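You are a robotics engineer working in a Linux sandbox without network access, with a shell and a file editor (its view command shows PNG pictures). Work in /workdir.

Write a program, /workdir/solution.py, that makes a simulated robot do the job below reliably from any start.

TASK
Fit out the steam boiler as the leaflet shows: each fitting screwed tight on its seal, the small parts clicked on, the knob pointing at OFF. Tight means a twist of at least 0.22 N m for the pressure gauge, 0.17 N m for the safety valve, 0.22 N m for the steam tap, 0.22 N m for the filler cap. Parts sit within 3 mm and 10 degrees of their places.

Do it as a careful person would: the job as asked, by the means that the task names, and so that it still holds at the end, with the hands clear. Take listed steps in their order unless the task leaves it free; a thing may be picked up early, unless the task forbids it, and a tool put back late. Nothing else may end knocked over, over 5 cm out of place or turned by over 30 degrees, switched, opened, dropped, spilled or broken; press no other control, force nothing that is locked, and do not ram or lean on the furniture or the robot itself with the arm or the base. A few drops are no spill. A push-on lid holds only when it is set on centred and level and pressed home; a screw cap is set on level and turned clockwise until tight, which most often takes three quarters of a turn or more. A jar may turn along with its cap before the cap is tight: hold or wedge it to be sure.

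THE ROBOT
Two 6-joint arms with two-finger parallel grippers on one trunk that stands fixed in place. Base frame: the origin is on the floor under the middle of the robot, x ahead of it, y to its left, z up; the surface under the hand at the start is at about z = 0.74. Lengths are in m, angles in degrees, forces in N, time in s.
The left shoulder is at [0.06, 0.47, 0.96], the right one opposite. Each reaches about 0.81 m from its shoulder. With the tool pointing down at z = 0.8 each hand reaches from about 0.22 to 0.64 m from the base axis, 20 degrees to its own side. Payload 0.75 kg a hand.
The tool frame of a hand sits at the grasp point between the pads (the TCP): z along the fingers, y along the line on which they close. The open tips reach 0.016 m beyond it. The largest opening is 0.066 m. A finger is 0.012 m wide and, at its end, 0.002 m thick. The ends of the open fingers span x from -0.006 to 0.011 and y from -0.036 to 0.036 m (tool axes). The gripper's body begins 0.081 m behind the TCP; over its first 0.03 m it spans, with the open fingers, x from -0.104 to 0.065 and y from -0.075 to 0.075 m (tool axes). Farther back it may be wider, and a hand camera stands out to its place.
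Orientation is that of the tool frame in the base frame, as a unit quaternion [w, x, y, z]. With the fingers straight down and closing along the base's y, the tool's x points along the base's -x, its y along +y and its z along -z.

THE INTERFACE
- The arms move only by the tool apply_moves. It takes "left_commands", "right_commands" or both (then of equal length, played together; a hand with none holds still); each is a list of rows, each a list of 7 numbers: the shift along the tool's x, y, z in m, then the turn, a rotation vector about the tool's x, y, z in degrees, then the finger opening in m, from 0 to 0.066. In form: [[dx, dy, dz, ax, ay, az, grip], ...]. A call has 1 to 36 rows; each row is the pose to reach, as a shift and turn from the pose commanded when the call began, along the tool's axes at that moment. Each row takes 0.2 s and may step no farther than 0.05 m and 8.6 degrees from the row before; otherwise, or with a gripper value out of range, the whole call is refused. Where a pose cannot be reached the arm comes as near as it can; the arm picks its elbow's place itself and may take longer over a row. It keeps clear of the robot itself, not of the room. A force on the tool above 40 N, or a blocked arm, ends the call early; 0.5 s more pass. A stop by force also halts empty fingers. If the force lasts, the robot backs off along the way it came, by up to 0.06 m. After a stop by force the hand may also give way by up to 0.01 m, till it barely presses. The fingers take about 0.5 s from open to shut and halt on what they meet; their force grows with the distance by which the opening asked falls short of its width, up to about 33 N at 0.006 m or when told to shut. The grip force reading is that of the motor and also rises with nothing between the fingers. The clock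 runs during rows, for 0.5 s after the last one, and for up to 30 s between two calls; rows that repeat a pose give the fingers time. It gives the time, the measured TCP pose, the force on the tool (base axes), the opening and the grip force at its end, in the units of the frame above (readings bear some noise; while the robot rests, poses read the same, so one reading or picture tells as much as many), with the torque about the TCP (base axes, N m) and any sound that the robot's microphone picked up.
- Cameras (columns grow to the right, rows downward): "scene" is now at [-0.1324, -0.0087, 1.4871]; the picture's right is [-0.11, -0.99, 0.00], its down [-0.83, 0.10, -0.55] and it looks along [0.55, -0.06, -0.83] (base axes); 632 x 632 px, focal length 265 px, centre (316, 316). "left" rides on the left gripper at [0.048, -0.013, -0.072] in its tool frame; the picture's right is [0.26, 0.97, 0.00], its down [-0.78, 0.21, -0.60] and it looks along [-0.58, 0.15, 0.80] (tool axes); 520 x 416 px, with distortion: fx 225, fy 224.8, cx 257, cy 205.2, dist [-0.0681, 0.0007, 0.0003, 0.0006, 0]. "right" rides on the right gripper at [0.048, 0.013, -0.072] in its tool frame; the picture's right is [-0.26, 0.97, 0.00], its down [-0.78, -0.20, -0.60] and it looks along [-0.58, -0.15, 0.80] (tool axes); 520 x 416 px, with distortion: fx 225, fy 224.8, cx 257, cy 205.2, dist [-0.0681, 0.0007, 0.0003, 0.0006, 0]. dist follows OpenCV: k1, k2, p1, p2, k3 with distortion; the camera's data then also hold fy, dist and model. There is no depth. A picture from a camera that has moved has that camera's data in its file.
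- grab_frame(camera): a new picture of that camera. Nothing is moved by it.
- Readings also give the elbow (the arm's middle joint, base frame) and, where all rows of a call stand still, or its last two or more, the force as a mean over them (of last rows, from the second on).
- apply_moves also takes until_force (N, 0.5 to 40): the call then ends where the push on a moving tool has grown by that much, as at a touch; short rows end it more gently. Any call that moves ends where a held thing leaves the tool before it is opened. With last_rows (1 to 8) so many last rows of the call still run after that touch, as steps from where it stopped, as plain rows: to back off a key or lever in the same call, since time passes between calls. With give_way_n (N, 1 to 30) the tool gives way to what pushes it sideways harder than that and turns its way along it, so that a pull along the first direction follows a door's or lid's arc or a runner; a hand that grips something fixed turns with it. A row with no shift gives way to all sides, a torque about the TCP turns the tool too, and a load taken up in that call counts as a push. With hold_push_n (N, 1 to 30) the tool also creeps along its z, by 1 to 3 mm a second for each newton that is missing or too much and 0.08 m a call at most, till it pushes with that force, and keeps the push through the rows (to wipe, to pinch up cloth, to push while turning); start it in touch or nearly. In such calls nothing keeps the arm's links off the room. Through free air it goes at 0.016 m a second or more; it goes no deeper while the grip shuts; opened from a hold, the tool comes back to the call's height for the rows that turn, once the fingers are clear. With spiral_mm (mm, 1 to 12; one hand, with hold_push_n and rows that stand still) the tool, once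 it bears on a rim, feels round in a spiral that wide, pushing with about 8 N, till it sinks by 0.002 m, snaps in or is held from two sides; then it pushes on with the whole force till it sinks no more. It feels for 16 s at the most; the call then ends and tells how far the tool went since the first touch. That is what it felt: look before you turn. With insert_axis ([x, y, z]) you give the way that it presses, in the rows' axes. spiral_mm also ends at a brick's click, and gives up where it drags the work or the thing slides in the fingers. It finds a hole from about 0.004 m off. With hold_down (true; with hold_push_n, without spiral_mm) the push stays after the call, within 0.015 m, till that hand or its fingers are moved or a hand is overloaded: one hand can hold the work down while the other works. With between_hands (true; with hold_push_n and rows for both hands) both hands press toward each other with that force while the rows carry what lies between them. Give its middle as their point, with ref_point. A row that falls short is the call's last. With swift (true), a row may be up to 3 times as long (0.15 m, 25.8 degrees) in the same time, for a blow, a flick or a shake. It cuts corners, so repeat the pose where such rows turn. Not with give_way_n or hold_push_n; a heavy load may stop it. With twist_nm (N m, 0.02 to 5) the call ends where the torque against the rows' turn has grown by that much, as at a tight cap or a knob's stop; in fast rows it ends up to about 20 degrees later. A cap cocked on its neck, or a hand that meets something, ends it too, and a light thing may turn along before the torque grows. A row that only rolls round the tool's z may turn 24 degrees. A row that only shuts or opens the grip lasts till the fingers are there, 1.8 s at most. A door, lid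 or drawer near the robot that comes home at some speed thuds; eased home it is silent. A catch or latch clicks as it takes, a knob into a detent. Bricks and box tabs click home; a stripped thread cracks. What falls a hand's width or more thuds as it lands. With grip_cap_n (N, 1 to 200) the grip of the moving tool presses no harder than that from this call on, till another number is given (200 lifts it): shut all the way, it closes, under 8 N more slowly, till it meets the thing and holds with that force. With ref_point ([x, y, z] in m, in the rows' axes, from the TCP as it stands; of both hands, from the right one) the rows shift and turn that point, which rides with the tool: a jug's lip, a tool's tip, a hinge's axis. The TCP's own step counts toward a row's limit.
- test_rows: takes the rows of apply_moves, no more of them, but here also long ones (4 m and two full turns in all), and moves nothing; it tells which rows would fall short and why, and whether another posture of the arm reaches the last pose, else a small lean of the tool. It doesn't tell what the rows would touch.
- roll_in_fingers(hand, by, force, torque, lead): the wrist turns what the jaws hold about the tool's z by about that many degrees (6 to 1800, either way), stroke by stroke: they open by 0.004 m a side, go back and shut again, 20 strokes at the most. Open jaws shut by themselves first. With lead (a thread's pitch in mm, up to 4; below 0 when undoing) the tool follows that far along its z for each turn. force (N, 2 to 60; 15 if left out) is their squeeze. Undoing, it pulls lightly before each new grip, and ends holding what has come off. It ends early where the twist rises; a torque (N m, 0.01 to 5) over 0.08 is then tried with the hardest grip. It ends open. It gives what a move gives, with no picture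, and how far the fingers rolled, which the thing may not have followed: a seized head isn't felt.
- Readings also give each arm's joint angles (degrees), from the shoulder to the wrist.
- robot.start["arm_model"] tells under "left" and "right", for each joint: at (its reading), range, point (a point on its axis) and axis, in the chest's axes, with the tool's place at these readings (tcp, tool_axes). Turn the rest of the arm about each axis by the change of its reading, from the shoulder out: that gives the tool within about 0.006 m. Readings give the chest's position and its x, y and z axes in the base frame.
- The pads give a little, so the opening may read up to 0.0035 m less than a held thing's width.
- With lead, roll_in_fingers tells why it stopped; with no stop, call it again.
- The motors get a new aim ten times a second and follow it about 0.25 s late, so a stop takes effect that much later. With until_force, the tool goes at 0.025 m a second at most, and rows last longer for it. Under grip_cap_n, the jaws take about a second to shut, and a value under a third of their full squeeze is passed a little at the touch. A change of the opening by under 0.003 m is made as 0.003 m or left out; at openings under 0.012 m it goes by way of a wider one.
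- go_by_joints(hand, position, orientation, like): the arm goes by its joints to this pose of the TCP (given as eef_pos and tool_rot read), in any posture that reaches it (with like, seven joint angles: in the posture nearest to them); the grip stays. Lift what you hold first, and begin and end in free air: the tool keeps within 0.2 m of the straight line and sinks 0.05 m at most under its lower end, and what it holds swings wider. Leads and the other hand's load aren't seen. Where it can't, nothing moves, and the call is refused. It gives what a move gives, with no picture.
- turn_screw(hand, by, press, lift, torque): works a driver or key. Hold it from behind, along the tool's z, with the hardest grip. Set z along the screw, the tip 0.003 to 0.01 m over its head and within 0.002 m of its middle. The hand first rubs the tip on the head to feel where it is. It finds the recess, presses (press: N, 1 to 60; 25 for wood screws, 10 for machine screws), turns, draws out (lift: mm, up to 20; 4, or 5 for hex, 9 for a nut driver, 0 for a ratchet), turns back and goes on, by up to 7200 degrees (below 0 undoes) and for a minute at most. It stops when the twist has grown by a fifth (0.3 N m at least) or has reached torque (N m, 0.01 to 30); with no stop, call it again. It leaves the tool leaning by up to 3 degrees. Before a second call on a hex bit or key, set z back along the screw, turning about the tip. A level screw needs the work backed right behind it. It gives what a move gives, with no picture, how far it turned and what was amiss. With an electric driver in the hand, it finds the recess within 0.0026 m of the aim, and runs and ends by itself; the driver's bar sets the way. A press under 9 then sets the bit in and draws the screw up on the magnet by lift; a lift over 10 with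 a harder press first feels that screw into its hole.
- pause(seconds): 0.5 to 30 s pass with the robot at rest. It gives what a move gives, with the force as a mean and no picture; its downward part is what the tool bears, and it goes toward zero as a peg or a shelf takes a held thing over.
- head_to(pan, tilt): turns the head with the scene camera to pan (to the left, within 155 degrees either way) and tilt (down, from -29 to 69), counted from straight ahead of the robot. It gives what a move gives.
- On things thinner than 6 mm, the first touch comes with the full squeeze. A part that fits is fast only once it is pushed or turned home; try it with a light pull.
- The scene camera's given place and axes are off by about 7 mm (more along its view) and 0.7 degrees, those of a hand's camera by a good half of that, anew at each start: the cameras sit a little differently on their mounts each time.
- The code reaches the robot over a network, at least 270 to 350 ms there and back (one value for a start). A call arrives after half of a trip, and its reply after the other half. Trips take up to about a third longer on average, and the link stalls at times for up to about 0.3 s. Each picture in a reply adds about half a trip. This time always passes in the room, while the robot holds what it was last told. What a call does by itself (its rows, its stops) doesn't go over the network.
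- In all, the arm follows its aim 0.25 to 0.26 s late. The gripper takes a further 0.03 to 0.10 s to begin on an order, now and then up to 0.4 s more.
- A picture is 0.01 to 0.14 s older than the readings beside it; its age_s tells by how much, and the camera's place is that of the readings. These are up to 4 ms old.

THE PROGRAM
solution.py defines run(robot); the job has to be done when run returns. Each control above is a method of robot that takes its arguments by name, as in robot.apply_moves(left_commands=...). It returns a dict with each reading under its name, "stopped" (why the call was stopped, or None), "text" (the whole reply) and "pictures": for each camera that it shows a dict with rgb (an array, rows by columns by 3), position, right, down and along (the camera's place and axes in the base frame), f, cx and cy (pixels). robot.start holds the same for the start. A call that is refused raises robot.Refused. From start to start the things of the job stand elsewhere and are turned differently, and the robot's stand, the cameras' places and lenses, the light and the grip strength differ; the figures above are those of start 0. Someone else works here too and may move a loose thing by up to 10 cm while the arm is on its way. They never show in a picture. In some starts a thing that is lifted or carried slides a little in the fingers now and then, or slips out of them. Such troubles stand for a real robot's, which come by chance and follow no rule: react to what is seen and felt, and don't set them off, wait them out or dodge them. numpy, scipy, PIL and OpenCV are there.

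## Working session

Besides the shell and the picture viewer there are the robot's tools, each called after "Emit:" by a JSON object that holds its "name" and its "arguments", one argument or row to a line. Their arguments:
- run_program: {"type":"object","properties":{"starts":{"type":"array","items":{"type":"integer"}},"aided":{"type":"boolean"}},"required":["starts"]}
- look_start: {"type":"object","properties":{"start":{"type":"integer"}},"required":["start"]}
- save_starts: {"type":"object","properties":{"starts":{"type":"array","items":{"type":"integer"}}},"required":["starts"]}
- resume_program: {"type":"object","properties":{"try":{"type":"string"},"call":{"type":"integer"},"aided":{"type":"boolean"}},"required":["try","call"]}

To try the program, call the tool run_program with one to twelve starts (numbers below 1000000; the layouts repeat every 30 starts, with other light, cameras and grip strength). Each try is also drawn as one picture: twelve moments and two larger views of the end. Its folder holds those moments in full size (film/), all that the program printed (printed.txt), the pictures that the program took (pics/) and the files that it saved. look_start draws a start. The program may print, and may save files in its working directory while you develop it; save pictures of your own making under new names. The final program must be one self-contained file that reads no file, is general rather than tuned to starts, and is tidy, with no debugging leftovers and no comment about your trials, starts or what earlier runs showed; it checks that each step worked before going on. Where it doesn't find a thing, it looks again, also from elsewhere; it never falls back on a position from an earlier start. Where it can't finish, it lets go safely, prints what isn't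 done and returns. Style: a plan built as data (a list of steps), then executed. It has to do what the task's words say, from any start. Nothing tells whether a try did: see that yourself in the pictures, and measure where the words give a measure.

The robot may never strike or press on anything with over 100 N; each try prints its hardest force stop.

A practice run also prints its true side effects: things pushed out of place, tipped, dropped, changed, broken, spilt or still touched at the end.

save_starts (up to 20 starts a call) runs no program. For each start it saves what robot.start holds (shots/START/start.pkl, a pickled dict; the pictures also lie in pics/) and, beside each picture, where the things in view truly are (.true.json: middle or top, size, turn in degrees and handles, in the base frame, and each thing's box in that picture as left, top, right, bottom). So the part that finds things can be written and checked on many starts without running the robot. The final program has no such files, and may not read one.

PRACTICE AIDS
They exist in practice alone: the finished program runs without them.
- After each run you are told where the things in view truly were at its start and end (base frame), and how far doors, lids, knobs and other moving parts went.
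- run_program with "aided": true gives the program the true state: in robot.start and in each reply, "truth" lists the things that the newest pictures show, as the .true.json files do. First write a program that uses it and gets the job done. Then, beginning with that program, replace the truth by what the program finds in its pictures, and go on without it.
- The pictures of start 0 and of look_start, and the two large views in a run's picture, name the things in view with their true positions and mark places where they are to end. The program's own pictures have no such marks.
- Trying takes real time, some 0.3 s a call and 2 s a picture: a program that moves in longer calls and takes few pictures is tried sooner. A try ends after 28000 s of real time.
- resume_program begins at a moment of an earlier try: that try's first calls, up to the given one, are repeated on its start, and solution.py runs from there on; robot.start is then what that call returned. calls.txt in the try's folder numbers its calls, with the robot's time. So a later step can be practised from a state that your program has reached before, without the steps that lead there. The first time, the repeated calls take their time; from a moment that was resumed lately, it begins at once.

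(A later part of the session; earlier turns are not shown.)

```bash
cd /workdir; cp -r src dev/src_v12; wc -l src/*; cd dev; python3 br.py 089 64 78 2>&1 | cut -c1-220 | head -150
```

```text
   114 src/a_geometry.py
   325 src/b_arm.py
   132 src/c_space.py
   137 src/d_solids.py
   217 src/e_vision.py
   207 src/f_things.py
   383 src/g_world.py
   109 src/h_moves.py
   213 src/i_grasps.py
   330 src/j_hands.py
   273 src/k_mates.py
    25 src/l_plan.py
    21 src/m_run.py
  2486 total
#64
 ready pressure gauge: c75 r0@10 H set753/90 c103 l2@46 H shove762/0 |!! 155 stopped in row 2 (left hand): the force on  <the left arm was stopped: stopped in r> set752/90 c184 l2@54 H shove762/0 |   creep c223 [-2. -4. 
 ready red lens: <no hand can get at > c446 l2@54 H shove748/0 |   creep c487 [ 1.  5. -1.] [2, 1, -1, -1, -1, -1, set753/89 c510 l0@53 <something is in the way of the left ha> shove748/0 |   creep c554 [0. 0. 2.] [4, 6,
 ready blue stopper: shove750/91 |   creep c682 [ 2. -0. -1.] [-2, -1, 0, 0, 1, 0, - c695 r0@23 H set750/91
 ready filler cap:
#78
 ready pressure gauge: shove762/0 |   creep c83 [0. 2. 3.] [6, 0, 1, 1, 4, 4, 3, 3, 3 |!! 86 stopped in row 2 (right hand): the force on  <the right arm was stopped: stopped in > c100 r2@46 H shove760/63 |!! 145 stopped 
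 ready filler cap:
```

```bash
cd /workdir; cat src/a_geometry.py src/b_arm.py src/c_space.py
```

```text
import re
from collections import namedtuple
from contextlib import suppress
from functools import cached_property
from itertools import product

import cv2
import numpy as np
from scipy.spatial import ConvexHull
from scipy.spatial.transform import Rotation

# ---------------------------------------------------------------------------- rigid geometry
# Poses are 4x4 matrices, lengths are in metres and angles in degrees.

MM = 0.001
UP = np.array([0.0, 0.0, 1.0])
norm = np.linalg.norm


def unit(v):
    return np.asarray(v, float) / np.maximum(norm(v, axis=-1, keepdims=True), 1e-12)


def ramp(value, low, high):
    return np.clip((value - low) / (high - low), 0, 1)


def turn(vector):
    return Rotation.from_rotvec(np.radians(vector)).as_matrix()


def turn_of(R):
    return Rotation.from_matrix(R).as_rotvec(degrees=True)


def pose(p=(0, 0, 0), R=None):
    T = np.eye(4)
    T[:3, 3] = p
    if R is not None:
        T[:3, :3] = R
    return T


def identities(shape):
    return np.tile(np.eye(4), shape + (1, 1))


def rot(axis, angle):
    """The turn about the axis 'x', 'y' or 'z'; an array of angles gives an array of poses."""
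    i, j = {'x': (1, 2), 'y': (2, 0), 'z': (0, 1)}[axis]
    T = identities(np.shape(angle))
    T[..., i, i] = T[..., j, j] = np.cos(np.radians(angle))
    T[..., j, i] = np.sin(np.radians(angle))
    T[..., i, j] = -T[..., j, i]
    return T


def shift(x=0.0, y=0.0, z=0.0):
    T = identities(np.broadcast(x, y, z).shape)
    T[..., 0, 3], T[..., 1, 3], T[..., 2, 3] = x, y, z
    return T


def above(T, height):
    return shift(z=height) @ T


def inverse(T):
    return np.linalg.inv(T)


def apply(T, points):
    points = np.asarray(points, float)
    if points.ndim == 1:
        return T[..., :3, :3] @ points + T[..., :3, 3]
    return points @ np.swapaxes(T[..., :3, :3], -1, -2) + T[..., None, :3, 3]


def nudge(T, x, centre=None):
    """T shifted by x[:3] and turned by x[3:] about a centre, all in the outer frame."""
    x = np.asarray(x, float)
    centre = T[:3, 3] if centre is None else centre
    move = identities(x.shape[:-1])
    move[..., :3, :3] = turn(x[..., 3:6])
    move[..., :3, 3] = centre + x[..., :3] - move[..., :3, :3] @ centre
    return move @ T


def gap(A, B):
    """The nudge that takes pose B to pose A."""
    return np.r_[A[:3, 3] - B[:3, 3], turn_of(A[:3, :3] @ B[:3, :3].T)]


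def between(A, B, step=0.006, swing=3.0):
    """Poses along the straight way from A to B, both included."""
    x = gap(B, A)
    count = int(max(norm(x[:3]) / step, norm(x[3:]) / swing)) + 2
    return nudge(A, np.linspace(0, 1, count)[:, None] * x)


def wrap(angle, period=360.0):
    return (angle + period / 2) % period - period / 2


def heading(v):
    return np.degrees(np.arctan2(v[..., 1], v[..., 0]))


def angle_between(a, b):
    return np.degrees(np.arccos(np.clip((unit(a) * unit(b)).sum(-1), -1, 1)))


def tilt_of(T):
    return angle_between(T[..., :3, 2], UP)


# ---------------------------------------------------------------------------- the arms
# Joints: waist, shoulder, elbow, forearm roll, wrist pitch, wrist roll.

SIDES = ('left', 'right')
SIGN = {'left': 1, 'right': -1}
SHOULDER = {side: np.array([0.06, 0.47 * SIGN[side], 0.96]) for side in SIDES}
UPPER_ARM, CRANK, FOREARM, HAND = np.hypot(0.3, 0.06), np.degrees(np.arctan2(0.06, 0.3)), 0.3, 0.2
LOWEST = np.array([-110, -70, 27, -160, 15, -168.0])
HIGHEST = np.array([110, 68, 165, 160, 119, 168.0])
STIFFNESS = np.array([120, 200, 400, 58, 200, 20.0])  # N m per radian
STRAIN = 18  # N upward, a reading that the joints' friction does not account for
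STRETCHED = 43  # an elbow angle below which its friction reads as a force that may stop a slow move
WIDE = 0.066
TIP = np.array([0.0043, 0.0, 0.016])
RUB_LINES = np.array([0, 0, 0.7, 1.3, 1.9, 2.5, 3, 1.5, 0, -0.7, -1.3, -1.9, -2.5, -3, -3]) * MM


class Trouble(Exception):
    """A step went otherwise than planned."""


class Hopeless(Trouble):
    """A trouble that another try would not mend."""


def forward(side, q):
    """The tool pose at joint angles q."""
    q = np.moveaxis(np.asarray(q, float), -1, 0)
    return (shift(*SHOULDER[side]) @ rot('z', q[0]) @ rot('y', q[1]) @ shift(0.06, 0, 0.3) @ rot('y', q[2])
            @ shift(z=FOREARM) @ rot('z', q[3]) @ rot('y', q[4]) @ rot('z', q[5]) @ shift(z=HAND))


def solve(side, T):
    """The joint angles for tool pose T, with the elbow up and the wrist bent down."""
    wrist = T[..., :3, 3] - HAND * T[..., :3, 2] - SHOULDER[side]
    cosine = ((wrist ** 2).sum(-1) - UPPER_ARM ** 2 - FOREARM ** 2) / (2 * UPPER_ARM * FOREARM)
    bend = np.arccos(np.clip(cosine, -1, 1))
    pitch = np.arctan2(norm(wrist[..., :2], axis=-1), wrist[..., 2]) \
        - np.arctan2(FOREARM * np.sin(bend), UPPER_ARM + FOREARM * np.cos(bend))
    waist, shoulder, elbow = heading(wrist), np.degrees(pitch) - CRANK, np.degrees(bend) + CRANK
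    M = rot('y', -shoulder - elbow) @ rot('z', -waist) @ T
    return np.stack([waist, shoulder, elbow, heading(M[..., :2, 2]), tilt_of(M),
                     heading(M[..., 2, :2] * [-1, 1])], -1)


def slack(q):
    """Degrees left to the nearest working limit of a joint; negative beyond one."""
    return np.minimum(q - LOWEST, HIGHEST - q).min(-1)


def jacobian(side, q, point):
    """How a point on the tool shifts, and the tool turns, for a degree of each joint."""
    T = forward(side, np.vstack([q, q + 0.01 * np.eye(6)])) @ pose(point)
    return np.stack([gap(moved, T[0]) * 100 for moved in T[1:]], 1)


def stiff_step(side, q, point, move):
    """The joint step that shifts a point on the tool while the elbow stays still."""
    return np.linalg.pinv(jacobian(side, q, point)[:3] * [1, 1, 0, 1, 1, 0]) @ move


def nominal_mount(side):
    s = SIGN[side]
    axes = np.array([[0.2572 * s, 0.9663, 0], [-0.7755, 0.2064 * s, -0.5966], [-0.5765, 0.1534 * s, 0.8026]])
    return pose([0.048, -0.013 * s, -0.072], Rotation.from_matrix(axes.T).as_matrix())


def servo_model(q):
    """How far each joint sags from its aim, and how far friction makes it trail."""
    _, shoulder, elbow, roll, pitch, _ = np.moveaxis(np.radians(q), -1, 0)
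    sine, cosine = np.sin(shoulder + elbow), np.cos(shoulder + elbow)
    upper, fore, one = 0.06 * np.cos(shoulder) + 0.3 * np.sin(shoulder), 0.3 * sine, np.ones(np.shape(roll))
    hand = HAND * (sine * np.cos(pitch) + cosine * np.sin(pitch) * np.cos(roll))
    sag = [0 * one, 0.03 + 3.83 * upper + 2.31 * fore + 1.71 * hand, -0.35 + 2.43 * fore + 0.19 * hand,
           -2.7 * HAND * sine * np.sin(pitch) * np.sin(roll), 1.2 * hand, 0 * one]
    friction = [0.12 * one, 0.5 + 1.46 * upper + 1.36 * fore + 0.51 * hand, 0.05 + 1.68 * fore - 1.92 * hand,
                0.2 * one, 0.3 * one, 0.25 * one]
    return np.stack(sag, -1), np.stack(friction, -1)


class Arm:
    """One arm: what it was told, what it reads, and where it truly is."""

    def __init__(self, robot, side, pair):
        self.robot, self.side, self.pair = robot, side, pair
        self.offset = np.zeros(6)
        self.mount, self.stand = nominal_mount(side), np.eye(4)
        self.aim, self.in_step = None, False
        self.lean = np.zeros(6)
        self.grip = self.spread = WIDE
        self.held = self.grasp = self.in_hand = None
        self.clicks = 0
        self.take_reading(robot.start)

    def take_reading(self, reply):
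        w, x, y, z = reply[self.side + '_tool_rot']
        read = pose(reply[self.side + '_eef_pos'], Rotation.from_quat([x, y, z, w]).as_matrix())
        self.read = solve(self.side, read)
        self.width, self.squeeze = reply[self.side + '_gripper_width'], reply[self.side + '_grasp_force']
        self.force, self.torque = (np.array(reply[self.side + name]) for name in ('_contact_force', '_ft_torque'))
        self.stop, self.reply = reply['stopped'] or '', reply
        self.in_step &= not self.stop  # a stop of either arm resets what both were told
        self.clicks += bool(re.search('heard.*(snap|click)', reply['text']))

    def call(self, control, **arguments):
        try:
            reply = getattr(self.robot, control)(**arguments)
        except self.robot.Refused as refusal:
            raise Trouble(f'the {self.side} arm refused a move: {refusal}') from refusal
        for arm in self.pair.values():
            arm.take_reading(reply)

    @property
    def cradling(self):
        return self.held is not None and self.grasp.hold.loose

    @property
    def q(self):
        return self.read + self.offset

    @property
    def tool(self):
        return self.tool_at(self.q)

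    def tool_at(self, q):
        return self.stand @ forward(self.side, q)

    def joints_for(self, T):
        return solve(self.side, inverse(self.stand) @ T)

    def jump(self, q):
        """Goes by the joints through free air, which also makes the commanded pose known."""
        aim = q - self.offset - servo_model(q)[0]
        T = forward(self.side, aim)
        x, y, z, w = Rotation.from_matrix(T[:3, :3]).as_quat()
        like = np.insert(aim * [-SIGN[self.side], 1, 1, -SIGN[self.side], 1, -SIGN[self.side]], 2, 0)
        self.call('go_by_joints', hand=self.side, position=T[:3, 3].tolist(), orientation=[w, x, y, z],
                  like=like.tolist())
        self.aim, self.in_step, self.lean = aim, not self.stop, np.zeros(6)

    def command(self, aims, pace=1.0, wait=0, **options):
        """Plays a path of commanded joint angles; pace is the share of the top speed."""
        aims = np.vstack([self.aim, aims])
        T = forward(self.side, aims)
        swing = Rotation.from_matrix(np.swapaxes(T[:-1, :3, :3], 1, 2) @ T[1:, :3, :3]).magnitude()
        lengths = np.maximum.reduce([norm(np.diff(T[:, :3, 3], axis=0), axis=1) / 0.042, np.degrees(swing) / 7.6,
                                     np.abs(np.diff(aims, axis=0)).max(1) / 10]) / pace
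        clock = np.r_[0, np.cumsum(lengths + 1e-9)]
        ticks = np.linspace(0, clock[-1], int(clock[-1]) + 2)[1:]
        aims = np.stack([np.interp(ticks, clock, joint) for joint in aims.T], 1)
        aims = np.vstack([aims, np.tile(aims[-1], (wait, 1))])
        while len(aims):
            steps = inverse(forward(self.side, self.aim)) @ forward(self.side, aims[:36])
            turns = turn_of(steps[:, :3, :3])
            count = 1 + int(np.cumprod(norm(np.diff(turns, axis=0), axis=1) < 8.5).sum())
            rows = np.c_[steps[:, :3, 3], turns, np.full(len(steps), self.grip)][:count]
            lead = self.aim - self.read
            self.call('apply_moves', **{self.side + '_commands': rows.tolist()}, **options)
            if self.cradling and 'left the tool' in self.stop:  # a cradled ring rattles between the pads
                row = re.search(r'row (\d+)', self.stop)
                aims, lean = aims[min(int(row[1]) if row else count, len(aims) - 1):], self.lean
                self.jump(self.q)
                self.lean = lean
            elif self.stop or 'out of reach' in self.reply['text']:
                self.aim = self.read + (-servo_model(self.q)[0] if self.stop else np.clip(lead, -2, 2))
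                self.in_step = False
                return False
            else:
                self.aim, aims = aims[count - 1], aims[count:]
        return True

    def insist(self, went):
        if not went:
            raise Trouble(f'the {self.side} arm was stopped: {self.stop or "out of reach"}')

    def follow(self, path, **options):
        """Leads the joints along a path of true angles, allowing for their sag and friction."""
        path = np.vstack([self.q, path])
        leans = [self.lean]
        for step in np.diff(path, axis=0):
            leans.append(np.clip(leans[-1] + step / 0.2, -1, 1))
        path, leans = np.insert(path, 1, path[0], 0), np.insert(leans, 1, leans[1], 0)
        sag, friction = servo_model(path)
        aims = path - self.offset - sag + 0.85 * friction * leans
        aims += (self.aim - aims[0]) * np.exp(-norm(path - path[0], axis=1, keepdims=True) / 40)
        self.lean = leans[-1]
        return self.command(aims[1:], **options)

    def glide(self, path, pace):
        """Follows a path through free air; a stretched arm that is stopped is got on by one short, quick move."""
        if self.follow(path, pace=pace):
            return True
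        if self.q[2] > STRETCHED or 'force' not in self.stop:
            return False
        path = path[min(np.abs(path - self.q).sum(1).argmin() + 8, len(path) - 1):]
        self.jump(path[0] + 0.85 * servo_model(path[0])[1] * np.sign(path[0] - self.q))
        return self.in_step and self.follow(path, pace=pace)

    def slide(self, T, pace):
        """Moves the tool along a straight line."""
        path = self.joints_for(between(self.tool, T)[1:])
        if slack(path).min() < min(-5, slack(self.q) - 1):
            raise Trouble('the arm cannot reach that far')
        return self.glide(path, pace)

    def bear(self, T, point, force):
        """Aims at T, and beyond it by as much as makes a point on the tool push straight down with this force."""
        q = self.joints_for(T)
        sag, friction = servo_model(q)
        torques = np.degrees(jacobian(self.side, self.q, point)[:3]).T @ (-UP * force)
        lead = np.degrees(torques / STIFFNESS) + 0.85 * friction * np.eye(6)[1]
        return self.command([q - self.offset - sag + lead], pace=0.15)

    def relax(self):
        """Makes the arm carry just its own weight where it is."""
        self.lean = np.zeros(6)
        self.command([self.read - servo_model(self.q)[0]], pace=0.3)

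    def step_to(self, aim, way=1):
        """Takes a small step; a shoulder that is to go that way is first led to where it stops sticking."""
        if way * (aim[1] - self.aim[1]) > 0:
            sag, friction = servo_model(self.q)
            aim[1] += way * max(0, way * (self.read - sag - self.aim)[1] + 0.85 * friction[1])
            self.lean[1] = way
        self.insist(self.command([aim], wait=1))

    def step_down(self, error, drop, point):
        """Sinks by a step, and takes out most of what a point on the tool is off sideways and in its attitude."""
        aim = self.tool_at(self.aim)
        step = error * [0.6, 0.6, 0, 0.4, 0.4, 0.4] - drop * np.eye(6)[2]
        self.step_to(self.joints_for(nudge(aim, step, apply(aim, point))))

    def inch(self, error, drop, point):
        """A finer step: down or up by the shoulder alone, and sideways by the wrist, which has the least play."""
        rates, step = jacobian(self.side, self.q, point)[:3], np.zeros(6)
        across = error[:2] * 0.9 / max(1, norm(error[:2]) / (2 * MM))
        way = np.sign(drop)
        step[1] = way * max(0, way * np.linalg.solve(rates[:, [1, 3, 4]], np.r_[across, -drop])[0])
        step[3:5] = np.linalg.solve(rates[:2, 3:5], across - rates[:2, 1] * step[1])
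        self.step_to(self.aim + np.clip(step, -3, 3), way)

    def twist(self, T):
        """The torque on the hand about the axis of pose T, with the joints' friction in it."""
        return (self.torque + np.cross(self.tool[:3, 3] - T[:3, 3], self.force)) @ T[:3, 2]

    def error(self, T, point):
        return gap(T @ pose(point), self.tool @ pose(point))

    def home_in(self, T, point, across):
        """Comes down on T till a point on the tool is no farther off sideways than that, or a few steps at that
        height have not got it there."""
        heights = []
        while len(heights) < 18 and np.sum(np.less(heights, 3 * MM)) < 10 and self.force[2] < STRAIN:
            error = self.error(T, point)
            heights.append(-error[2])
            if heights[-1] < MM and norm(error[:2]) < across:
                return
            if heights[-1] > 3 * MM and len(heights) > 4 and heights[-5] - heights[-1] < 1.2 * MM:
                break
            drop = np.clip(0.65 * heights[-1], 0, (6 if heights[-1] > 0.012 else 3.5) * MM) * (heights[-1] > 0.6 * MM)
            (self.step_down if heights[-1] > 4 * MM and self.q[2] > STRETCHED else self.inch)(error, drop, point)
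        if self.error(T, point)[2] < -4 * MM:
            raise Trouble(f'something is in the way of the {self.side} hand')

    def sink(self, T, point, patience=3):
        """Sinks toward T till it is there or bears lightly on something; returns the height left."""
        heights = [-self.error(T, point)[2]]
        while heights[-1] > 0.5 * MM and self.force[2] < STRAIN \
                and (len(heights) <= patience or heights[-1 - patience] - heights[-1] > 1.5 * MM):
            self.inch(self.error(T, point), np.clip(heights[-1], 1.2 * MM, 2.5 * MM), point)
            heights.append(-self.error(T, point)[2])
        return heights[-1]

    def creep(self, goal, point):
        """Leads a point on the tool toward a goal in small steps, with the elbow still."""
        for _ in range(int(norm(goal - apply(self.tool, point)) / (5 * MM)) + 3):
            error = goal - apply(self.tool, point)
            if norm(error) > 2.5 * MM:
                move = error / max(1, norm(error) / (6 * MM))
                move[2] = np.clip(0.7 * error[2], -8 * MM, 8 * MM) * (abs(error[2]) > 1.5 * MM)
                step = stiff_step(self.side, self.q, point, move)
                self.step_to(self.aim + step, np.sign(step[1]) * (abs(step[1]) > 0.08))

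    def ease_up(self, height, point):
        """Lifts a point on the tool straight up, step by step."""
        T = above(self.tool, height)
        for _ in range(10):
            if self.error(T, point)[2] > 0:
                self.inch(self.error(T, point), -3 * MM, point)

    def rub(self, T, point):
        """Rubs a point on the tool to and fro over T, line by line, till it drops; returns T moved to that place.
        The shoulder stays as it is, and so does its light push."""
        along = unit(self.tool[:3, 1] * [1, 1, 0])
        axes, weights = np.array([np.cross(along, UP), along]), np.array([5000] * 3 + [1] * 3)
        moves = (np.linalg.pinv(weights[:, None] * jacobian(self.side, self.q, point) * [1, 0, 1, 1, 1, 1]) * weights)[:, :3]
        first = error = self.error(T, point)
        aim, lag, play = self.aim + moves @ (first[:3] * [1, 1, 0]), 0.0, np.array([2.5, -2.5]) * MM
        for i, line in enumerate(RUB_LINES):
            wanted = np.array([line, (-1) ** i * 3 * MM])
            self.insist(self.command([aim + moves @ axes.T @ (wanted + [lag, play[i % 2]])], pace=0.06))
            error = self.error(T, point)
            if error[2] - first[2] > 1.6 * MM:
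                break
            short = wanted + axes @ error[:3]
            lag, play[i % 2] = np.clip([lag + 0.6 * short[0], play[i % 2] + short[1]], -0.009, 0.009)
        self.insist(self.command([aim - moves @ (error[:3] * [1, 1, 0])], pace=0.1))
        return pose(-error[:3] * [1, 1, 0]) @ T

    def push(self, T, point, hardest, enough=99):
        """Pushes down ever harder, till there is a click or it bears at T with enough force; returns the height
        left."""
        force, clicks, counter = 3, self.clicks, np.zeros(3)
        left = self.sink(T, point)
        while force <= hardest and self.clicks == clicks:
            went = self.bear(pose(counter) @ above(T, left - 0.002), point, force)
            error = self.error(T, point)[:3]
            before, left, counter = left, -error[2], np.clip(counter + error * [0.7, 0.7, 0], -0.005, 0.005)
            if not went or left < -2.5 * MM or left < 2 * MM and before - left < 0.3 * MM and force >= enough:
                break
            force += 3 * (before - left < 2.5 * MM)
        self.relax()
        return left


# ---------------------------------------------------------------------------- free space

TABLE = 0.74


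class Bulk:
    """A box or an upright cylinder in its own frame, for keeping clear of."""

    def __init__(self, T, half, round_=False):
        self.T, self.half, self.round = T, np.asarray(half, float), round_
        self.back, self.radius = inverse(T), norm(half)

    def moved(self, T):
        return Bulk(T @ self.T, self.half, self.round)

    def distance(self, points):
        d = np.abs(points @ self.back[:3, :3].T + self.back[:3, 3])
        if self.round:
            d = np.stack([np.hypot(d[..., 0], d[..., 1]), d[..., 2]], -1)
        d -= self.half[-d.shape[-1]:]
        return norm(np.maximum(d, 0), axis=-1) + np.minimum(d.max(-1), 0)

    def surface(self):
        """Points spread over the outside."""
        heights = np.linspace(-1, 1, int(self.half[2] / 0.006) + 2)
        angles = np.radians(np.arange(0, 360, 30))
        ring = np.c_[np.cos(angles), np.sin(angles)] if self.round else \
            np.array([(1, 1), (1, -1), (-1, 1), (-1, -1)])
        return apply(self.T, np.array([[x, y, z] for z in heights for x, y in ring]) * self.half)


def post(radius, low, high, at=(0, 0)):
    """A cylinder from sizes in mm."""
    return Bulk(shift(at[0] * MM, at[1] * MM, (low + high) / 2 * MM),
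                np.array([radius, radius, (high - low) / 2]) * MM, True)


def slab(x, y, z):
    """A box from its spans in mm."""
    spans = np.array([x, y, z]) * MM
    return Bulk(pose(spans.mean(1)), np.diff(spans)[:, 0] / 2)


def finger_section(z):
    """The spans of a finger at z along the tool: across it, and outward from the half opening (mm)."""
    return [np.interp(z, [-55, 16], ends) for ends in ((-26.4, -0.65), (23.35, 9.17), (7.13, 0), (32.9, 1.93))]


def gripper_balls():
    """Balls (x, y, z, radius in mm) that cover one finger, and those that cover the rest of the hand."""
    finger = []
    for z in (16, 11, 5, -2, -10, -19, -29, -40, -52, -66):
        low, high, inner, outer = finger_section(z)
        low, high, outer = (-21, 21, 28) if z < -60 else (low, 28, 28) if z < -45 else (low, high, outer)
        finger += [(x, y, z, (16 - z) * 0.04) for x in np.linspace(low, high, 3)
                   for y in ((inner, outer) if z > -15 else (inner, (inner + outer) / 2, outer))]
    body = [(x, y, -97, 19) for x in (-16, 16) for y in np.linspace(-62, 62, 7)]
    body += [(54, y, -81, 13) for y in (-15, 15)]
    body += [(x, y, z, 14) for x, z in ((-96, -110), (-78, -119), (-50, -118)) for y in (-10, 10)]
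    body += [(x, y, z, 5) for x, z in ((-100, -96), (-83, -104), (-65, -112), (-109, -116)) for y in (-20, -7, 7, 20)]
    body += [(0, 0, -128, 30), (0, 0, -155, 32), (0, 0, -180, 35), (0, 0, -205, 35)]
    return np.array(finger) * MM, np.array(body) * MM


FINGER_BALLS, BODY_BALLS = gripper_balls()


def hand_balls(width):
    finger = FINGER_BALLS + [0, width / 2, 0, 0]
    return np.vstack([finger, finger * [1, -1, 1, 1], BODY_BALLS])


def clearance(tools, balls, bulks, enough=0.03):
    """For each tool pose, the least gap between the balls that ride on it and the table or a bulk."""
    tools = tools.reshape(-1, 4, 4)
    points = apply(tools, balls[:, :3])
    points[..., 2] += 2.5 * MM * (balls[:, 2] > 0.004)  # fingertips may come right down on what is below them
    gaps = (points[..., 2] - TABLE - balls[:, 3]).min(1, initial=enough)
    coarse = apply(tools, np.array([(0, 0, -0.02), (0, 0, -0.13)]))
    reach = [np.max((norm(balls[:, :3] - (0, 0, z), axis=1) + balls[:, 3])[part], initial=0) + enough
             for z, part in ((-0.02, balls[:, 2] > -0.06), (-0.13, balls[:, 2] <= -0.06))]
    for bulk in bulks:
        near = (bulk.distance(coarse) < reach).any(1) & (gaps > -0.004)
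        if near.any():
            gaps[near] = np.minimum(gaps[near], (bulk.distance(points[near]) - balls[:, 3]).min(1))
    return gaps


def joint_line(a, b):
    count = int(np.max(np.abs(b - a) * [1, 1, 0.8, 0.3, 0.35, 0.2]) / 1.5) + 2
    return np.linspace(a, b, count)


def lifted(arm, q, height):
    """The joint angles that put the tool that much higher, and nearer to the shoulder if need be."""
    T = arm.tool_at(q)
    inward = unit((SHOULDER[arm.side] - T[:3, 3]) * [1, 1, 0])
    options = arm.joints_for(np.array([pose(UP * height + inward * d) @ T for d in np.arange(0, 0.16, 0.005)]))
    return next((option for option in options if slack(option) > -4 and option[2] > min(q[2] - 8, 45)), q)


def route(arm, start, goal, balls, bulks, margin=0.025):
    """A joint path that keeps a margin, less only where it leaves its start and nears its goal."""
    ends = arm.tool_at(np.array([start, goal]))
    end_gaps = clearance(ends, balls, bulks)

    def line_is_free(a, b):
        T = arm.tool_at(joint_line(a, b))
        wanted = [gap_ - 0.002 + 0.2 * norm(T[:, :3, 3] - end[:3, 3], axis=1) for gap_, end in zip(end_gaps, ends)]
        return np.all(clearance(T, balls, bulks) >= np.minimum(margin, np.minimum(*wanted)))

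    heights = (0, 0.04, 0.08, 0.13, 0.19, 0.26)
    leaving, nearing = ([q if h == 0 else lifted(arm, q, h) for h in heights] for q in (start, goal))
    ways = [[start, leaving[i], nearing[j], goal] for i in range(6) for j in range(6)]
    ways.sort(key=lambda way: sum(len(joint_line(a, b)) for a, b in zip(way, way[1:])))
    rng = np.random.default_rng(0)
    for _ in range(40):
        via = (start + goal) / 2 + rng.normal(size=6) * [20, 12, 15, 20, 15, 20] + [0, -25, 10, 0, 0, 0]
        ways.append([start, leaving[rng.integers(4)], np.clip(via, LOWEST, HIGHEST), nearing[rng.integers(4)], goal])
    checked = {}
    for way in ways:
        for a, b in zip(way, way[1:]):
            key = a.tobytes() + b.tobytes()
            if key not in checked:
                checked[key] = line_is_free(a, b)
            if not checked[key]:
                break
        else:
            return np.vstack([start] + [joint_line(a, b)[1:] for a, b in zip(way, way[1:])])
    return None
```

```bash
cd /workdir; cat src/h_moves.py src/i_grasps.py
```

```text
# ---------------------------------------------------------------------------- getting about and looking round

TABLE_CLUTTER = slab((230, 900), (-700, 700), (740, 815))
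BOILER_CLUTTER = slab((-90, 100), (-148, 148), (0, 45))
SURVEY_POINTS = GRID[::7, ::7].reshape(-1, 2)


class Mover(World):
    """Moves one arm at a time, while the other waits aside."""

    def rest_posture(self, side):
        return solve(side, from_above(side, [0.30, 0.42 * SIGN[side], 1.06]))

    def go(self, arm, q, bulks=None):
        """Takes an arm to these joint angles by a free way."""
        for other in self.arms.values():
            if other is not arm and np.abs(other.q - self.rest_posture(other.side))[:3].max() > 12:
                self.travel(other, self.rest_posture(other.side), bulks)
        self.travel(arm, q, bulks)

    def travel(self, arm, q, bulks):
        bulks = self.bulks() if bulks is None else bulks
        if not arm.in_step:
            arm.jump(arm.q)
        for margin in (0.028, 0.015, 0.006):
            path = route(arm, arm.q, q, self.balls(arm), bulks, margin)
            if path is not None:
                break
        else:
            raise Trouble(f'no free way for the {arm.side} arm')
        arm.insist(arm.glide(path[1:], pace=0.9 if margin > 0.02 and not arm.cradling else 0.5))

    def sweep(self, arm, points, worth, views, distance, most, bulks):
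        """Takes pictures of those points that the views so far show least, while that pays."""
        arm.grip = WIDE if arm.held is None else arm.grip
        for _ in range(most if worth.any() else 0):
            wanted = worth * 0.3 ** self.coverage(views, points, distance)
            gain, q = self.vantage(arm, points, wanted, distance, bulks)
            if gain < 0.02 * worth.sum():
                return
            self.go(arm, q, bulks)
            views.append(self.look(arm))
            self.calibrate_on_boiler(views[-1])

    def field(self, side):
        """Points just over the table and the boiler, and how far each is this arm's to look at."""
        points = np.c_[SURVEY_POINTS, self.floor(SURVEY_POINTS) + 0.015]
        open_ = (norm(points - SHOULDER[side], axis=1) < 0.8) & (LEAFLET_BULK.moved(self.leaflet).distance(points) > 0.02)
        return points, open_ * ramp(points[:, 1] * SIGN[side], -0.08, 0.02) * ramp(np.abs(points[:, 1]), 0.7, 0.55)

    def survey(self):
        """Calibrates both arms on the boiler and finds what lies on the table."""
        self.adopt(np.zeros(len(DOUBT)), DOUBT)
        views = [self.look(arm) for arm in self.arms.values()]
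        for view in views:
            self.calibrate_mount(view)
        for side, arm in self.arms.items():
            arm.jump(self.rest_posture(side))
        for pan in (0, 25, -25, 0):
            if self.find_fixtures(self.robot.grab_frame(camera='scene')['pictures']['scene']):
                break
            self.robot.head_to(pan=pan, tilt=50)
        else:
            raise Trouble('the boiler is not in sight')
        for view in views:
            self.calibrate_on_boiler(view, searching=True)
        for side, arm in self.arms.items():
            own = [view for view in views if view.side == side and view.shows_boiler]
            for distance in (0.3, 0.24, 0.22, 0.2, 0.2, 0.24, 0.24):
                if len(own) < 5:
                    marks, bulks = apply(self.boiler, BOILER_MARKS.centres), self.bulks() + [TABLE_CLUTTER]
                    self.go(arm, self.vantage(arm, marks + 0.005 * UP, np.ones(len(marks)), distance, bulks, own)[1], bulks)
                    views.append(self.look(arm))
                    own += [views[-1]] * self.calibrate_on_boiler(views[-1], searching=len(own) < 4)
            if len(own) < 4:
                raise Trouble(f'the {side} camera cannot make out the boiler')
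            self.calibrate_colours(own)
            points, worth = self.field(side)
            self.sweep(arm, points, worth * (points[:, 2] < 0.8), views, 0.3, 7, bulks)
        self.calibrate_afresh(views)
        self.identify(views)
        for arm in list(self.arms.values())[::-1] * 2:
            if any(thing.T is None for thing in self.things.values()):
                points, worth = self.field(arm.side)
                self.sweep(arm, points, worth * (points[:, 2] < 0.8), views, 0.2, 4, self.bulks() + [TABLE_CLUTTER])
                self.identify(views)

    def find(self, thing, places=(), views=()):
        """Looks for a thing in the given views, then in new ones: round where it was and the other places where it
        may be, and farther and farther off."""
        bulks, views = self.bulks() + [TABLE_CLUTTER, BOILER_CLUTTER.moved(self.boiler)], list(views)
        places = [self.boiler[:3, 3] if thing.T is None else thing.centre, *places]
        thing.expected, thing.T = [] if thing.T is None else [thing.T], None
        if views:
            self.identify(views)
        arms = sorted(self.arms.values(), key=lambda arm: norm(places[-1] - SHOULDER[arm.side]))
        for radius, distance, most in ((0.06, 0.19, 3), (0.15, 0.22, 3), (0.3, 0.26, 4), (2, 0.26, 7), (2, 0.2, 8)):
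            for arm in arms:
                if thing.T is not None:
                    return
                points, worth = self.field(arm.side)
                off, count = norm(points[:, None, :2] - np.array(places)[:, :2], axis=2).min(1), len(views)
                self.sweep(arm, points, worth * (off < radius), views, distance, most, bulks)
                if len(views) > count:
                    self.review(views)
        if thing.T is None:
            raise Hopeless(f'the {thing.name} is nowhere to be seen')


# ---------------------------------------------------------------------------- choosing how to take a thing

HOVER = 0.04
DESCENT = list(shift(z=np.array([0, 0.015, HOVER])))
REGRASP_COST = 2.0
TAKEABLE = 4.0
SHOVE, LOW_SHOVE = 0.035, 0.009
PRYING = 0.036
ATTITUDES = np.random.default_rng(0).uniform((0, -55, 0), (68, 55, 360), (600, 3))
Grasp = namedtuple('Grasp', 'arm hold tool point index')
Pusher = namedtuple('Pusher', 'arm width end load')
Shove = namedtuple('Shove', 'cost pusher tool way', defaults=[None] * 3)


def awkwardness(arm, tools, width, bulks, moves=DESCENT):
    """The cost of each tool pose, with these moves from it; infinite where there is no reach or no room."""
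    cost = (angle_between(tools[:, :3, 2], -UP) / 60) ** 2
    cost[cost > 1.4] = np.inf
    spare, room = np.full(len(tools), 99.0), np.full(len(tools), 1.0)
    q = arm.joints_for(tools)
    cost += ramp(q[:, 2], 70, 40) ** 2 + ramp(q[:, 4], 35, 15) ** 2
    for move in moves:
        open_ = np.isfinite(cost)
        spare[open_] = np.minimum(spare[open_], slack(arm.joints_for(move @ tools[open_])))
        cost[spare < 0] = np.inf
    for move in moves:
        open_ = np.isfinite(cost)
        if open_.any():
            room[open_] = np.minimum(room[open_], clearance(move @ tools[open_], hand_balls(width), bulks))
        cost[room < 1.5 * MM] = np.inf
    return cost + ramp(spare, 16, 0) ** 2 + 2 * ramp(room, 9 * MM, 0) ** 2


def pusher(arm, rake=None, in_hand=None):
    """A hand's shut fingertips, or the top end of a part that it holds by the foot."""
    if rake is None:
        return Pusher(arm, 0, TIP - 4 * MM * UP, hand_balls(0)[:12])
    return Pusher(arm, rake.holds[-1].width, apply(in_hand, (rake.height - 3 * MM) * UP), rake.surface(in_hand)[24::2])


class Planner(Mover):
    """Chooses the arm, the grasp, and any shove or stop on the table by which a thing gets to its place."""

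    def grasp_costs(self, holds, T, bulks, play=0.005, dropping=False):
        """The cost of each grasp on a thing at pose T, by arm, hold, lean and azimuth."""
        costs = np.full((2, len(holds), len(LEANS), len(AZIMUTHS)), np.inf, np.float32)
        for i, arm in enumerate(self.arms.values()):
            for j, hold in enumerate(holds):
                tools = (T @ hold.drops if dropping else T) @ hold.tools[hold.fits.any(1)]
                costs[i, j, hold.fits.any(1)] = awkwardness(arm, tools.reshape(-1, 4, 4), hold.opening(play),
                                                            bulks).reshape(tools.shape[:2]) + 0.3 * j * (not hold.aside)
                costs[i, j] += 0.8 * hold.loose * ramp(np.abs(LEANS[:, None]), 30, 50)
        return costs

    def grasp_at(self, holds, index):
        side, kind, lean, azimuth = index
        hold = holds[kind]
        return Grasp(self.arms[SIDES[side]], hold, hold.tools[lean, azimuth], hold.points[lean], tuple(index))

    def best_grasp(self, hold, T, bulks, across):
        """The easiest grasp without play; its fingers close square to a level direction, if one is given."""
        costs = self.grasp_costs([hold], T, bulks, 0) + 5 * ((T @ hold.tools)[..., :3, 1] @ across) ** 2
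        if np.isinf(costs.min()):
            raise Trouble('there is no room for a hand')
        return self.grasp_at([hold], np.unravel_index(costs.argmin(), costs.shape))

    def by_spin(self, thing, T, spins, bulks, dropping=False):
        """The poses that T gives at these steps of spin, and what each grasp costs there."""
        costs = self.grasp_costs(thing.holds, T, bulks, 0.004, dropping)
        return [(T @ rot('z', AZIMUTHS[k]), np.roll(costs, -k, -1)) for k in spins]

    def free_spots(self, thing, bulks):
        """Free places on the table: one between the arms and one in front of each."""
        points = np.c_[GRID[8::3, ::3].reshape(-1, 2), np.full(GRID[8::3, ::3].size // 2, TABLE + 0.01)]
        inland = -TABLE_TOP.moved(self.boiler).distance(points) - 0.015
        room = np.min([inland] + [bulk.distance(points) for bulk in bulks], 0) - thing.shape.radius
        crowding = np.where(room > 0.006, 0.08 * ramp(room, 0.05, 0), np.inf)
        far = [norm(points - SHOULDER[side], axis=1) for side in SIDES]
        wishes = [np.maximum(*far)] + [norm(points[:, :2] - (0.42, 0.33 * SIGN[side]), axis=1) / 3 for side in SIDES]
        return [points[np.argmin(wish + crowding), :2] for wish in wishes]

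    def stops(self, thing, bulks, dropping, tilts=None):
        """The poses in which the thing could be set down on its way, with the grasps' costs."""
        found = []
        for x, y in self.free_spots(thing, bulks):
            for tilt in tilts or thing.tilts:
                T = thing.resting(tilt, 0, 0, TABLE)
                spins = [k for k, spin in enumerate(AZIMUTHS) if thing.lowest(T @ rot('z', spin)) > TABLE - 2 * MM]
                for yaw in [0] if tilt == 0 else range(0, 360 * (tilt < 160), 30):
                    found += self.by_spin(thing, shift(x, y) @ rot('z', yaw) @ T, spins, bulks, dropping)
        return found

    def taking_costs(self, thing, T, bulks):
        """The costs of the grasps that fit. A rising hand strays along its reach, so rings are best pinched across it;
        a tilted one is best taken at its top."""
        costs = np.where([hold.fits for hold in thing.holds], self.grasp_costs(thing.holds, T, bulks), np.inf)
        for j, hold in enumerate(thing.holds):
            for i, side in enumerate(SIDES * hold.loose):
                costs[i, j] += ((T @ hold.tools)[..., :3, 1] @ unit(T[:3, 3] - SHOULDER[side])) ** 2 \
                    + 20 * ramp(tilt_of(T), 22, 40)
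            if hold.aside:
                heights = apply(T @ rot('z', AZIMUTHS), (0, hold.aside * MM, 0))[:, 2]
                costs[:, j] += np.inf if on_peg(thing, T) else 2.5 * ramp(heights.max() - heights, 0, 6 * MM)
        return costs

    def plan_transfer(self, thing, goals, bulks):
        """The first carry of the cheapest way to one of the goals: its cost, the grasp, the pose to set the
        thing at, and whether that is a goal."""
        taking = self.taking_costs(thing, thing.T, bulks)
        own = np.where([[hold.fits for hold in thing.holds]] * 2, 0, np.inf).astype(np.float32)
        for side, kind, lean, _ in thing.failed:
            own[side, kind, max(lean - 1, 0):lean + 2] += 1.2
        places, onward = goals, 2 * np.array([cost for _, cost in goals]) + own
        if (taking + onward).min() > REGRASP_COST + 1:
            stops = self.stops(thing, bulks, False)
            places, retaking = goals + stops, np.array([cost for _, cost in stops]) + own
            setting = np.array([cost for _, cost in self.stops(thing, bulks, True)]) + own \
                if thing.is_ring else retaking
            for _ in range(2):
                rest = (retaking + onward.min(0)).min((1, 2, 3, 4), keepdims=True)
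                onward = np.vstack([onward[:len(goals)], setting + rest + REGRASP_COST])
        total = taking + onward
        place, *index = np.unravel_index(total.argmin(), total.shape)
        return total.min(), self.grasp_at(thing.holds, index), places[place][0], place < len(goals)

    def plan_pry(self, ring, bulks):
        """The arm, its fingertip, and the tool poses that take this tip under the ring's edge, up and across the peg,
        in a level frame whose y points to that edge."""
        frames, options = shift(*ring.T[:2, 3], TABLE + PEG_SEAT) @ rot('z', AZIMUTHS), []
        after = [min(self.taking_costs(ring, T, bulks).min(), 9) for T in frames @ leaning(ring)]
        path = shift(0, ring.radius + np.array([4, -3.5, -10, -18]) * MM, np.array([-4.5, -4.5, 10, 11]) * MM)
        for arm in self.arms.values():
            for s in (1, -1):
                tip = TIP + [0, s * PRYING / 2, 0]
                tools = path @ rot('x', 135) @ rot('z', 90 + 90 * s) @ pose(-tip)
                costs = np.maximum(*(awkwardness(arm, frames @ tools[i], PRYING, bulks) for i in (0, -1))) \
                    + after + frames[:, :3, 1] @ (10 * ring.T[:3, 2] - 2500 * norm(self.dragged) * self.dragged)
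                options.append((costs.min(), arm, tip, tools, frames[costs.argmin()]))
        cost, *best = min(options, key=lambda option: option[0])
        if np.isinf(cost):
            raise Trouble(f'no hand can get under the {ring.name}')
        return best

    def escapes(self, thing, bulks):
        """The straight ways along which a thing could slide to where it can be taken: cost, direction and length.
        Those that lead close by something cost more."""
        points, edge, found = thing.surface(above(thing.T, 3 * MM))[:, :3], TABLE_TOP.moved(self.boiler), []
        least = min(0, *(bulk.distance(points).min() for bulk in bulks)) - MM
        for way in rot('z', AZIMUTHS)[:, :3, 0]:
            cost = 0
            for length in np.arange(0.02, 0.2, 0.02):
                swept = points + way * np.array([length, length - 0.01])[:, None, None]
                room = min(bulk.distance(swept).min() for bulk in bulks)
                if room < least or edge.distance(swept).max() > -0.015:
                    break
                cost += 0.5 + 0.4 * ramp(room, 0.025, 0)
                taking = self.taking_costs(thing, pose(way * length) @ thing.T, bulks).min()
                if taking < TAKEABLE - 0.4:
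                    found.append((cost + taking / 2, way, length))
                    break
        return sorted(found, key=lambda escape: escape[0])

    def shove_at(self, pusher, thing, T, way, bulks):
        """The easiest shove along a way for a thing at pose T: low down and with room to spare, if that can be.
        It is sought over the hand's attitude, and the pusher's height and its distance from the thing."""
        arm, own, foot = pusher.arm, [bulk.moved(T) for bulk in thing.bulks], apply(T, thing.shape.centre)
        foot[2] = thing.lowest(T)
        behind, height = np.mgrid[:60, :70].reshape(2, -1, 1) * MM
        inside = np.min([bulk.distance(foot - behind * way + height * UP) for bulk in own], 0) < 0
        flank = behind[inside].max(initial=0)
        highest = height[inside & (behind[:, 0] > flank - 1.5 * MM)].max(initial=LOW_SHOVE + 3 * MM) - 3 * MM
        balls = np.vstack([pusher.load, hand_balls(pusher.width)])

        def judged(x):
            gap_, rise = np.clip(x[:, 3:], (0.01, LOW_SHOVE), (0.025, highest)).T
            tools = from_above(arm.side, foot - np.outer(flank + gap_, way) + np.outer(rise, UP), *x.T[:3]) @ pose(-pusher.end)
            room = (slack(arm.joints_for(tools)) + 1) * 2 * MM
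            for move, obstacles, less in ((0 * UP, bulks, MM), (way * SHOVE * 0.7, bulks, 0), (0 * UP, own, 4 * MM),
                                          (0.015 * UP, own, 4 * MM)):
                open_ = room > -0.012
                room[open_] = np.minimum(room[open_], clearance(pose(move) @ tools[open_], balls, obstacles, 0.012) - less)
            cost = (x[:, 0] / 70) ** 2 + 70 * (rise - LOW_SHOVE) + 30 * gap_ + 2 * ramp(room, 8 * MM, 0) ** 2
            return cost + np.maximum(-room, 0) / MM, room, tools

        seeds = np.c_[ATTITUDES, np.full(len(ATTITUDES), 0.013), np.resize([LOW_SHOVE, highest, highest], len(ATTITUDES))]
        costs, room, _ = judged(seeds)
        if room.max() > -0.009:
            x, _ = search(lambda x: -judged(x)[0], np.diag([5, 8, 12, 0.003, 0.005]) ** 2, seeds[np.argsort(costs)[:12]], 5)
            (cost,), (room,), (tool,) = judged(x[None])
            if room > -3 * MM:
                return Shove(cost, pusher, tool, way)
        return Shove(np.inf)

    def plan_shove(self, pushers, thing, escapes, bulks):
        """The first shove along the cheapest escape that one of these pushers can see through."""
        best = Shove(np.inf)
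        for (cost, way, length), pusher_ in product(escapes, pushers):
            if cost + 0.5 < best.cost:
                first = last = self.shove_at(pusher_, thing, thing.T, way, bulks)
                if cost + first.cost / 2 < best.cost and length > 0.05:
                    last = self.shove_at(pusher_, thing, pose(way * (length - 0.025)) @ thing.T, way, bulks)
                best = min(best, first._replace(cost=cost + max(first.cost, last.cost) / 2), key=lambda shove: shove.cost)
        return best

    def rake_costs(self, rake, thing, escapes, bulks):
        """For each grasp on the rake, the cost of shoving the thing clear with it; the straighter it is held the better."""
        hold, costs = rake.holds[-1], np.full((2, len(rake.holds), len(LEANS), len(AZIMUTHS)), np.inf, np.float32)
        for (i, arm), (lean, next_lean) in product(enumerate(self.arms.values()), ((0, 1), (-1, -2))):
            cost = self.plan_shove([pusher(arm, rake, inverse(hold.tools[lean, 0]))], thing, escapes, bulks).cost
            costs[i, -1, lean], costs[i, -1, next_lean] = cost, cost + 0.4
        return costs - min(costs.min(), 99)
```

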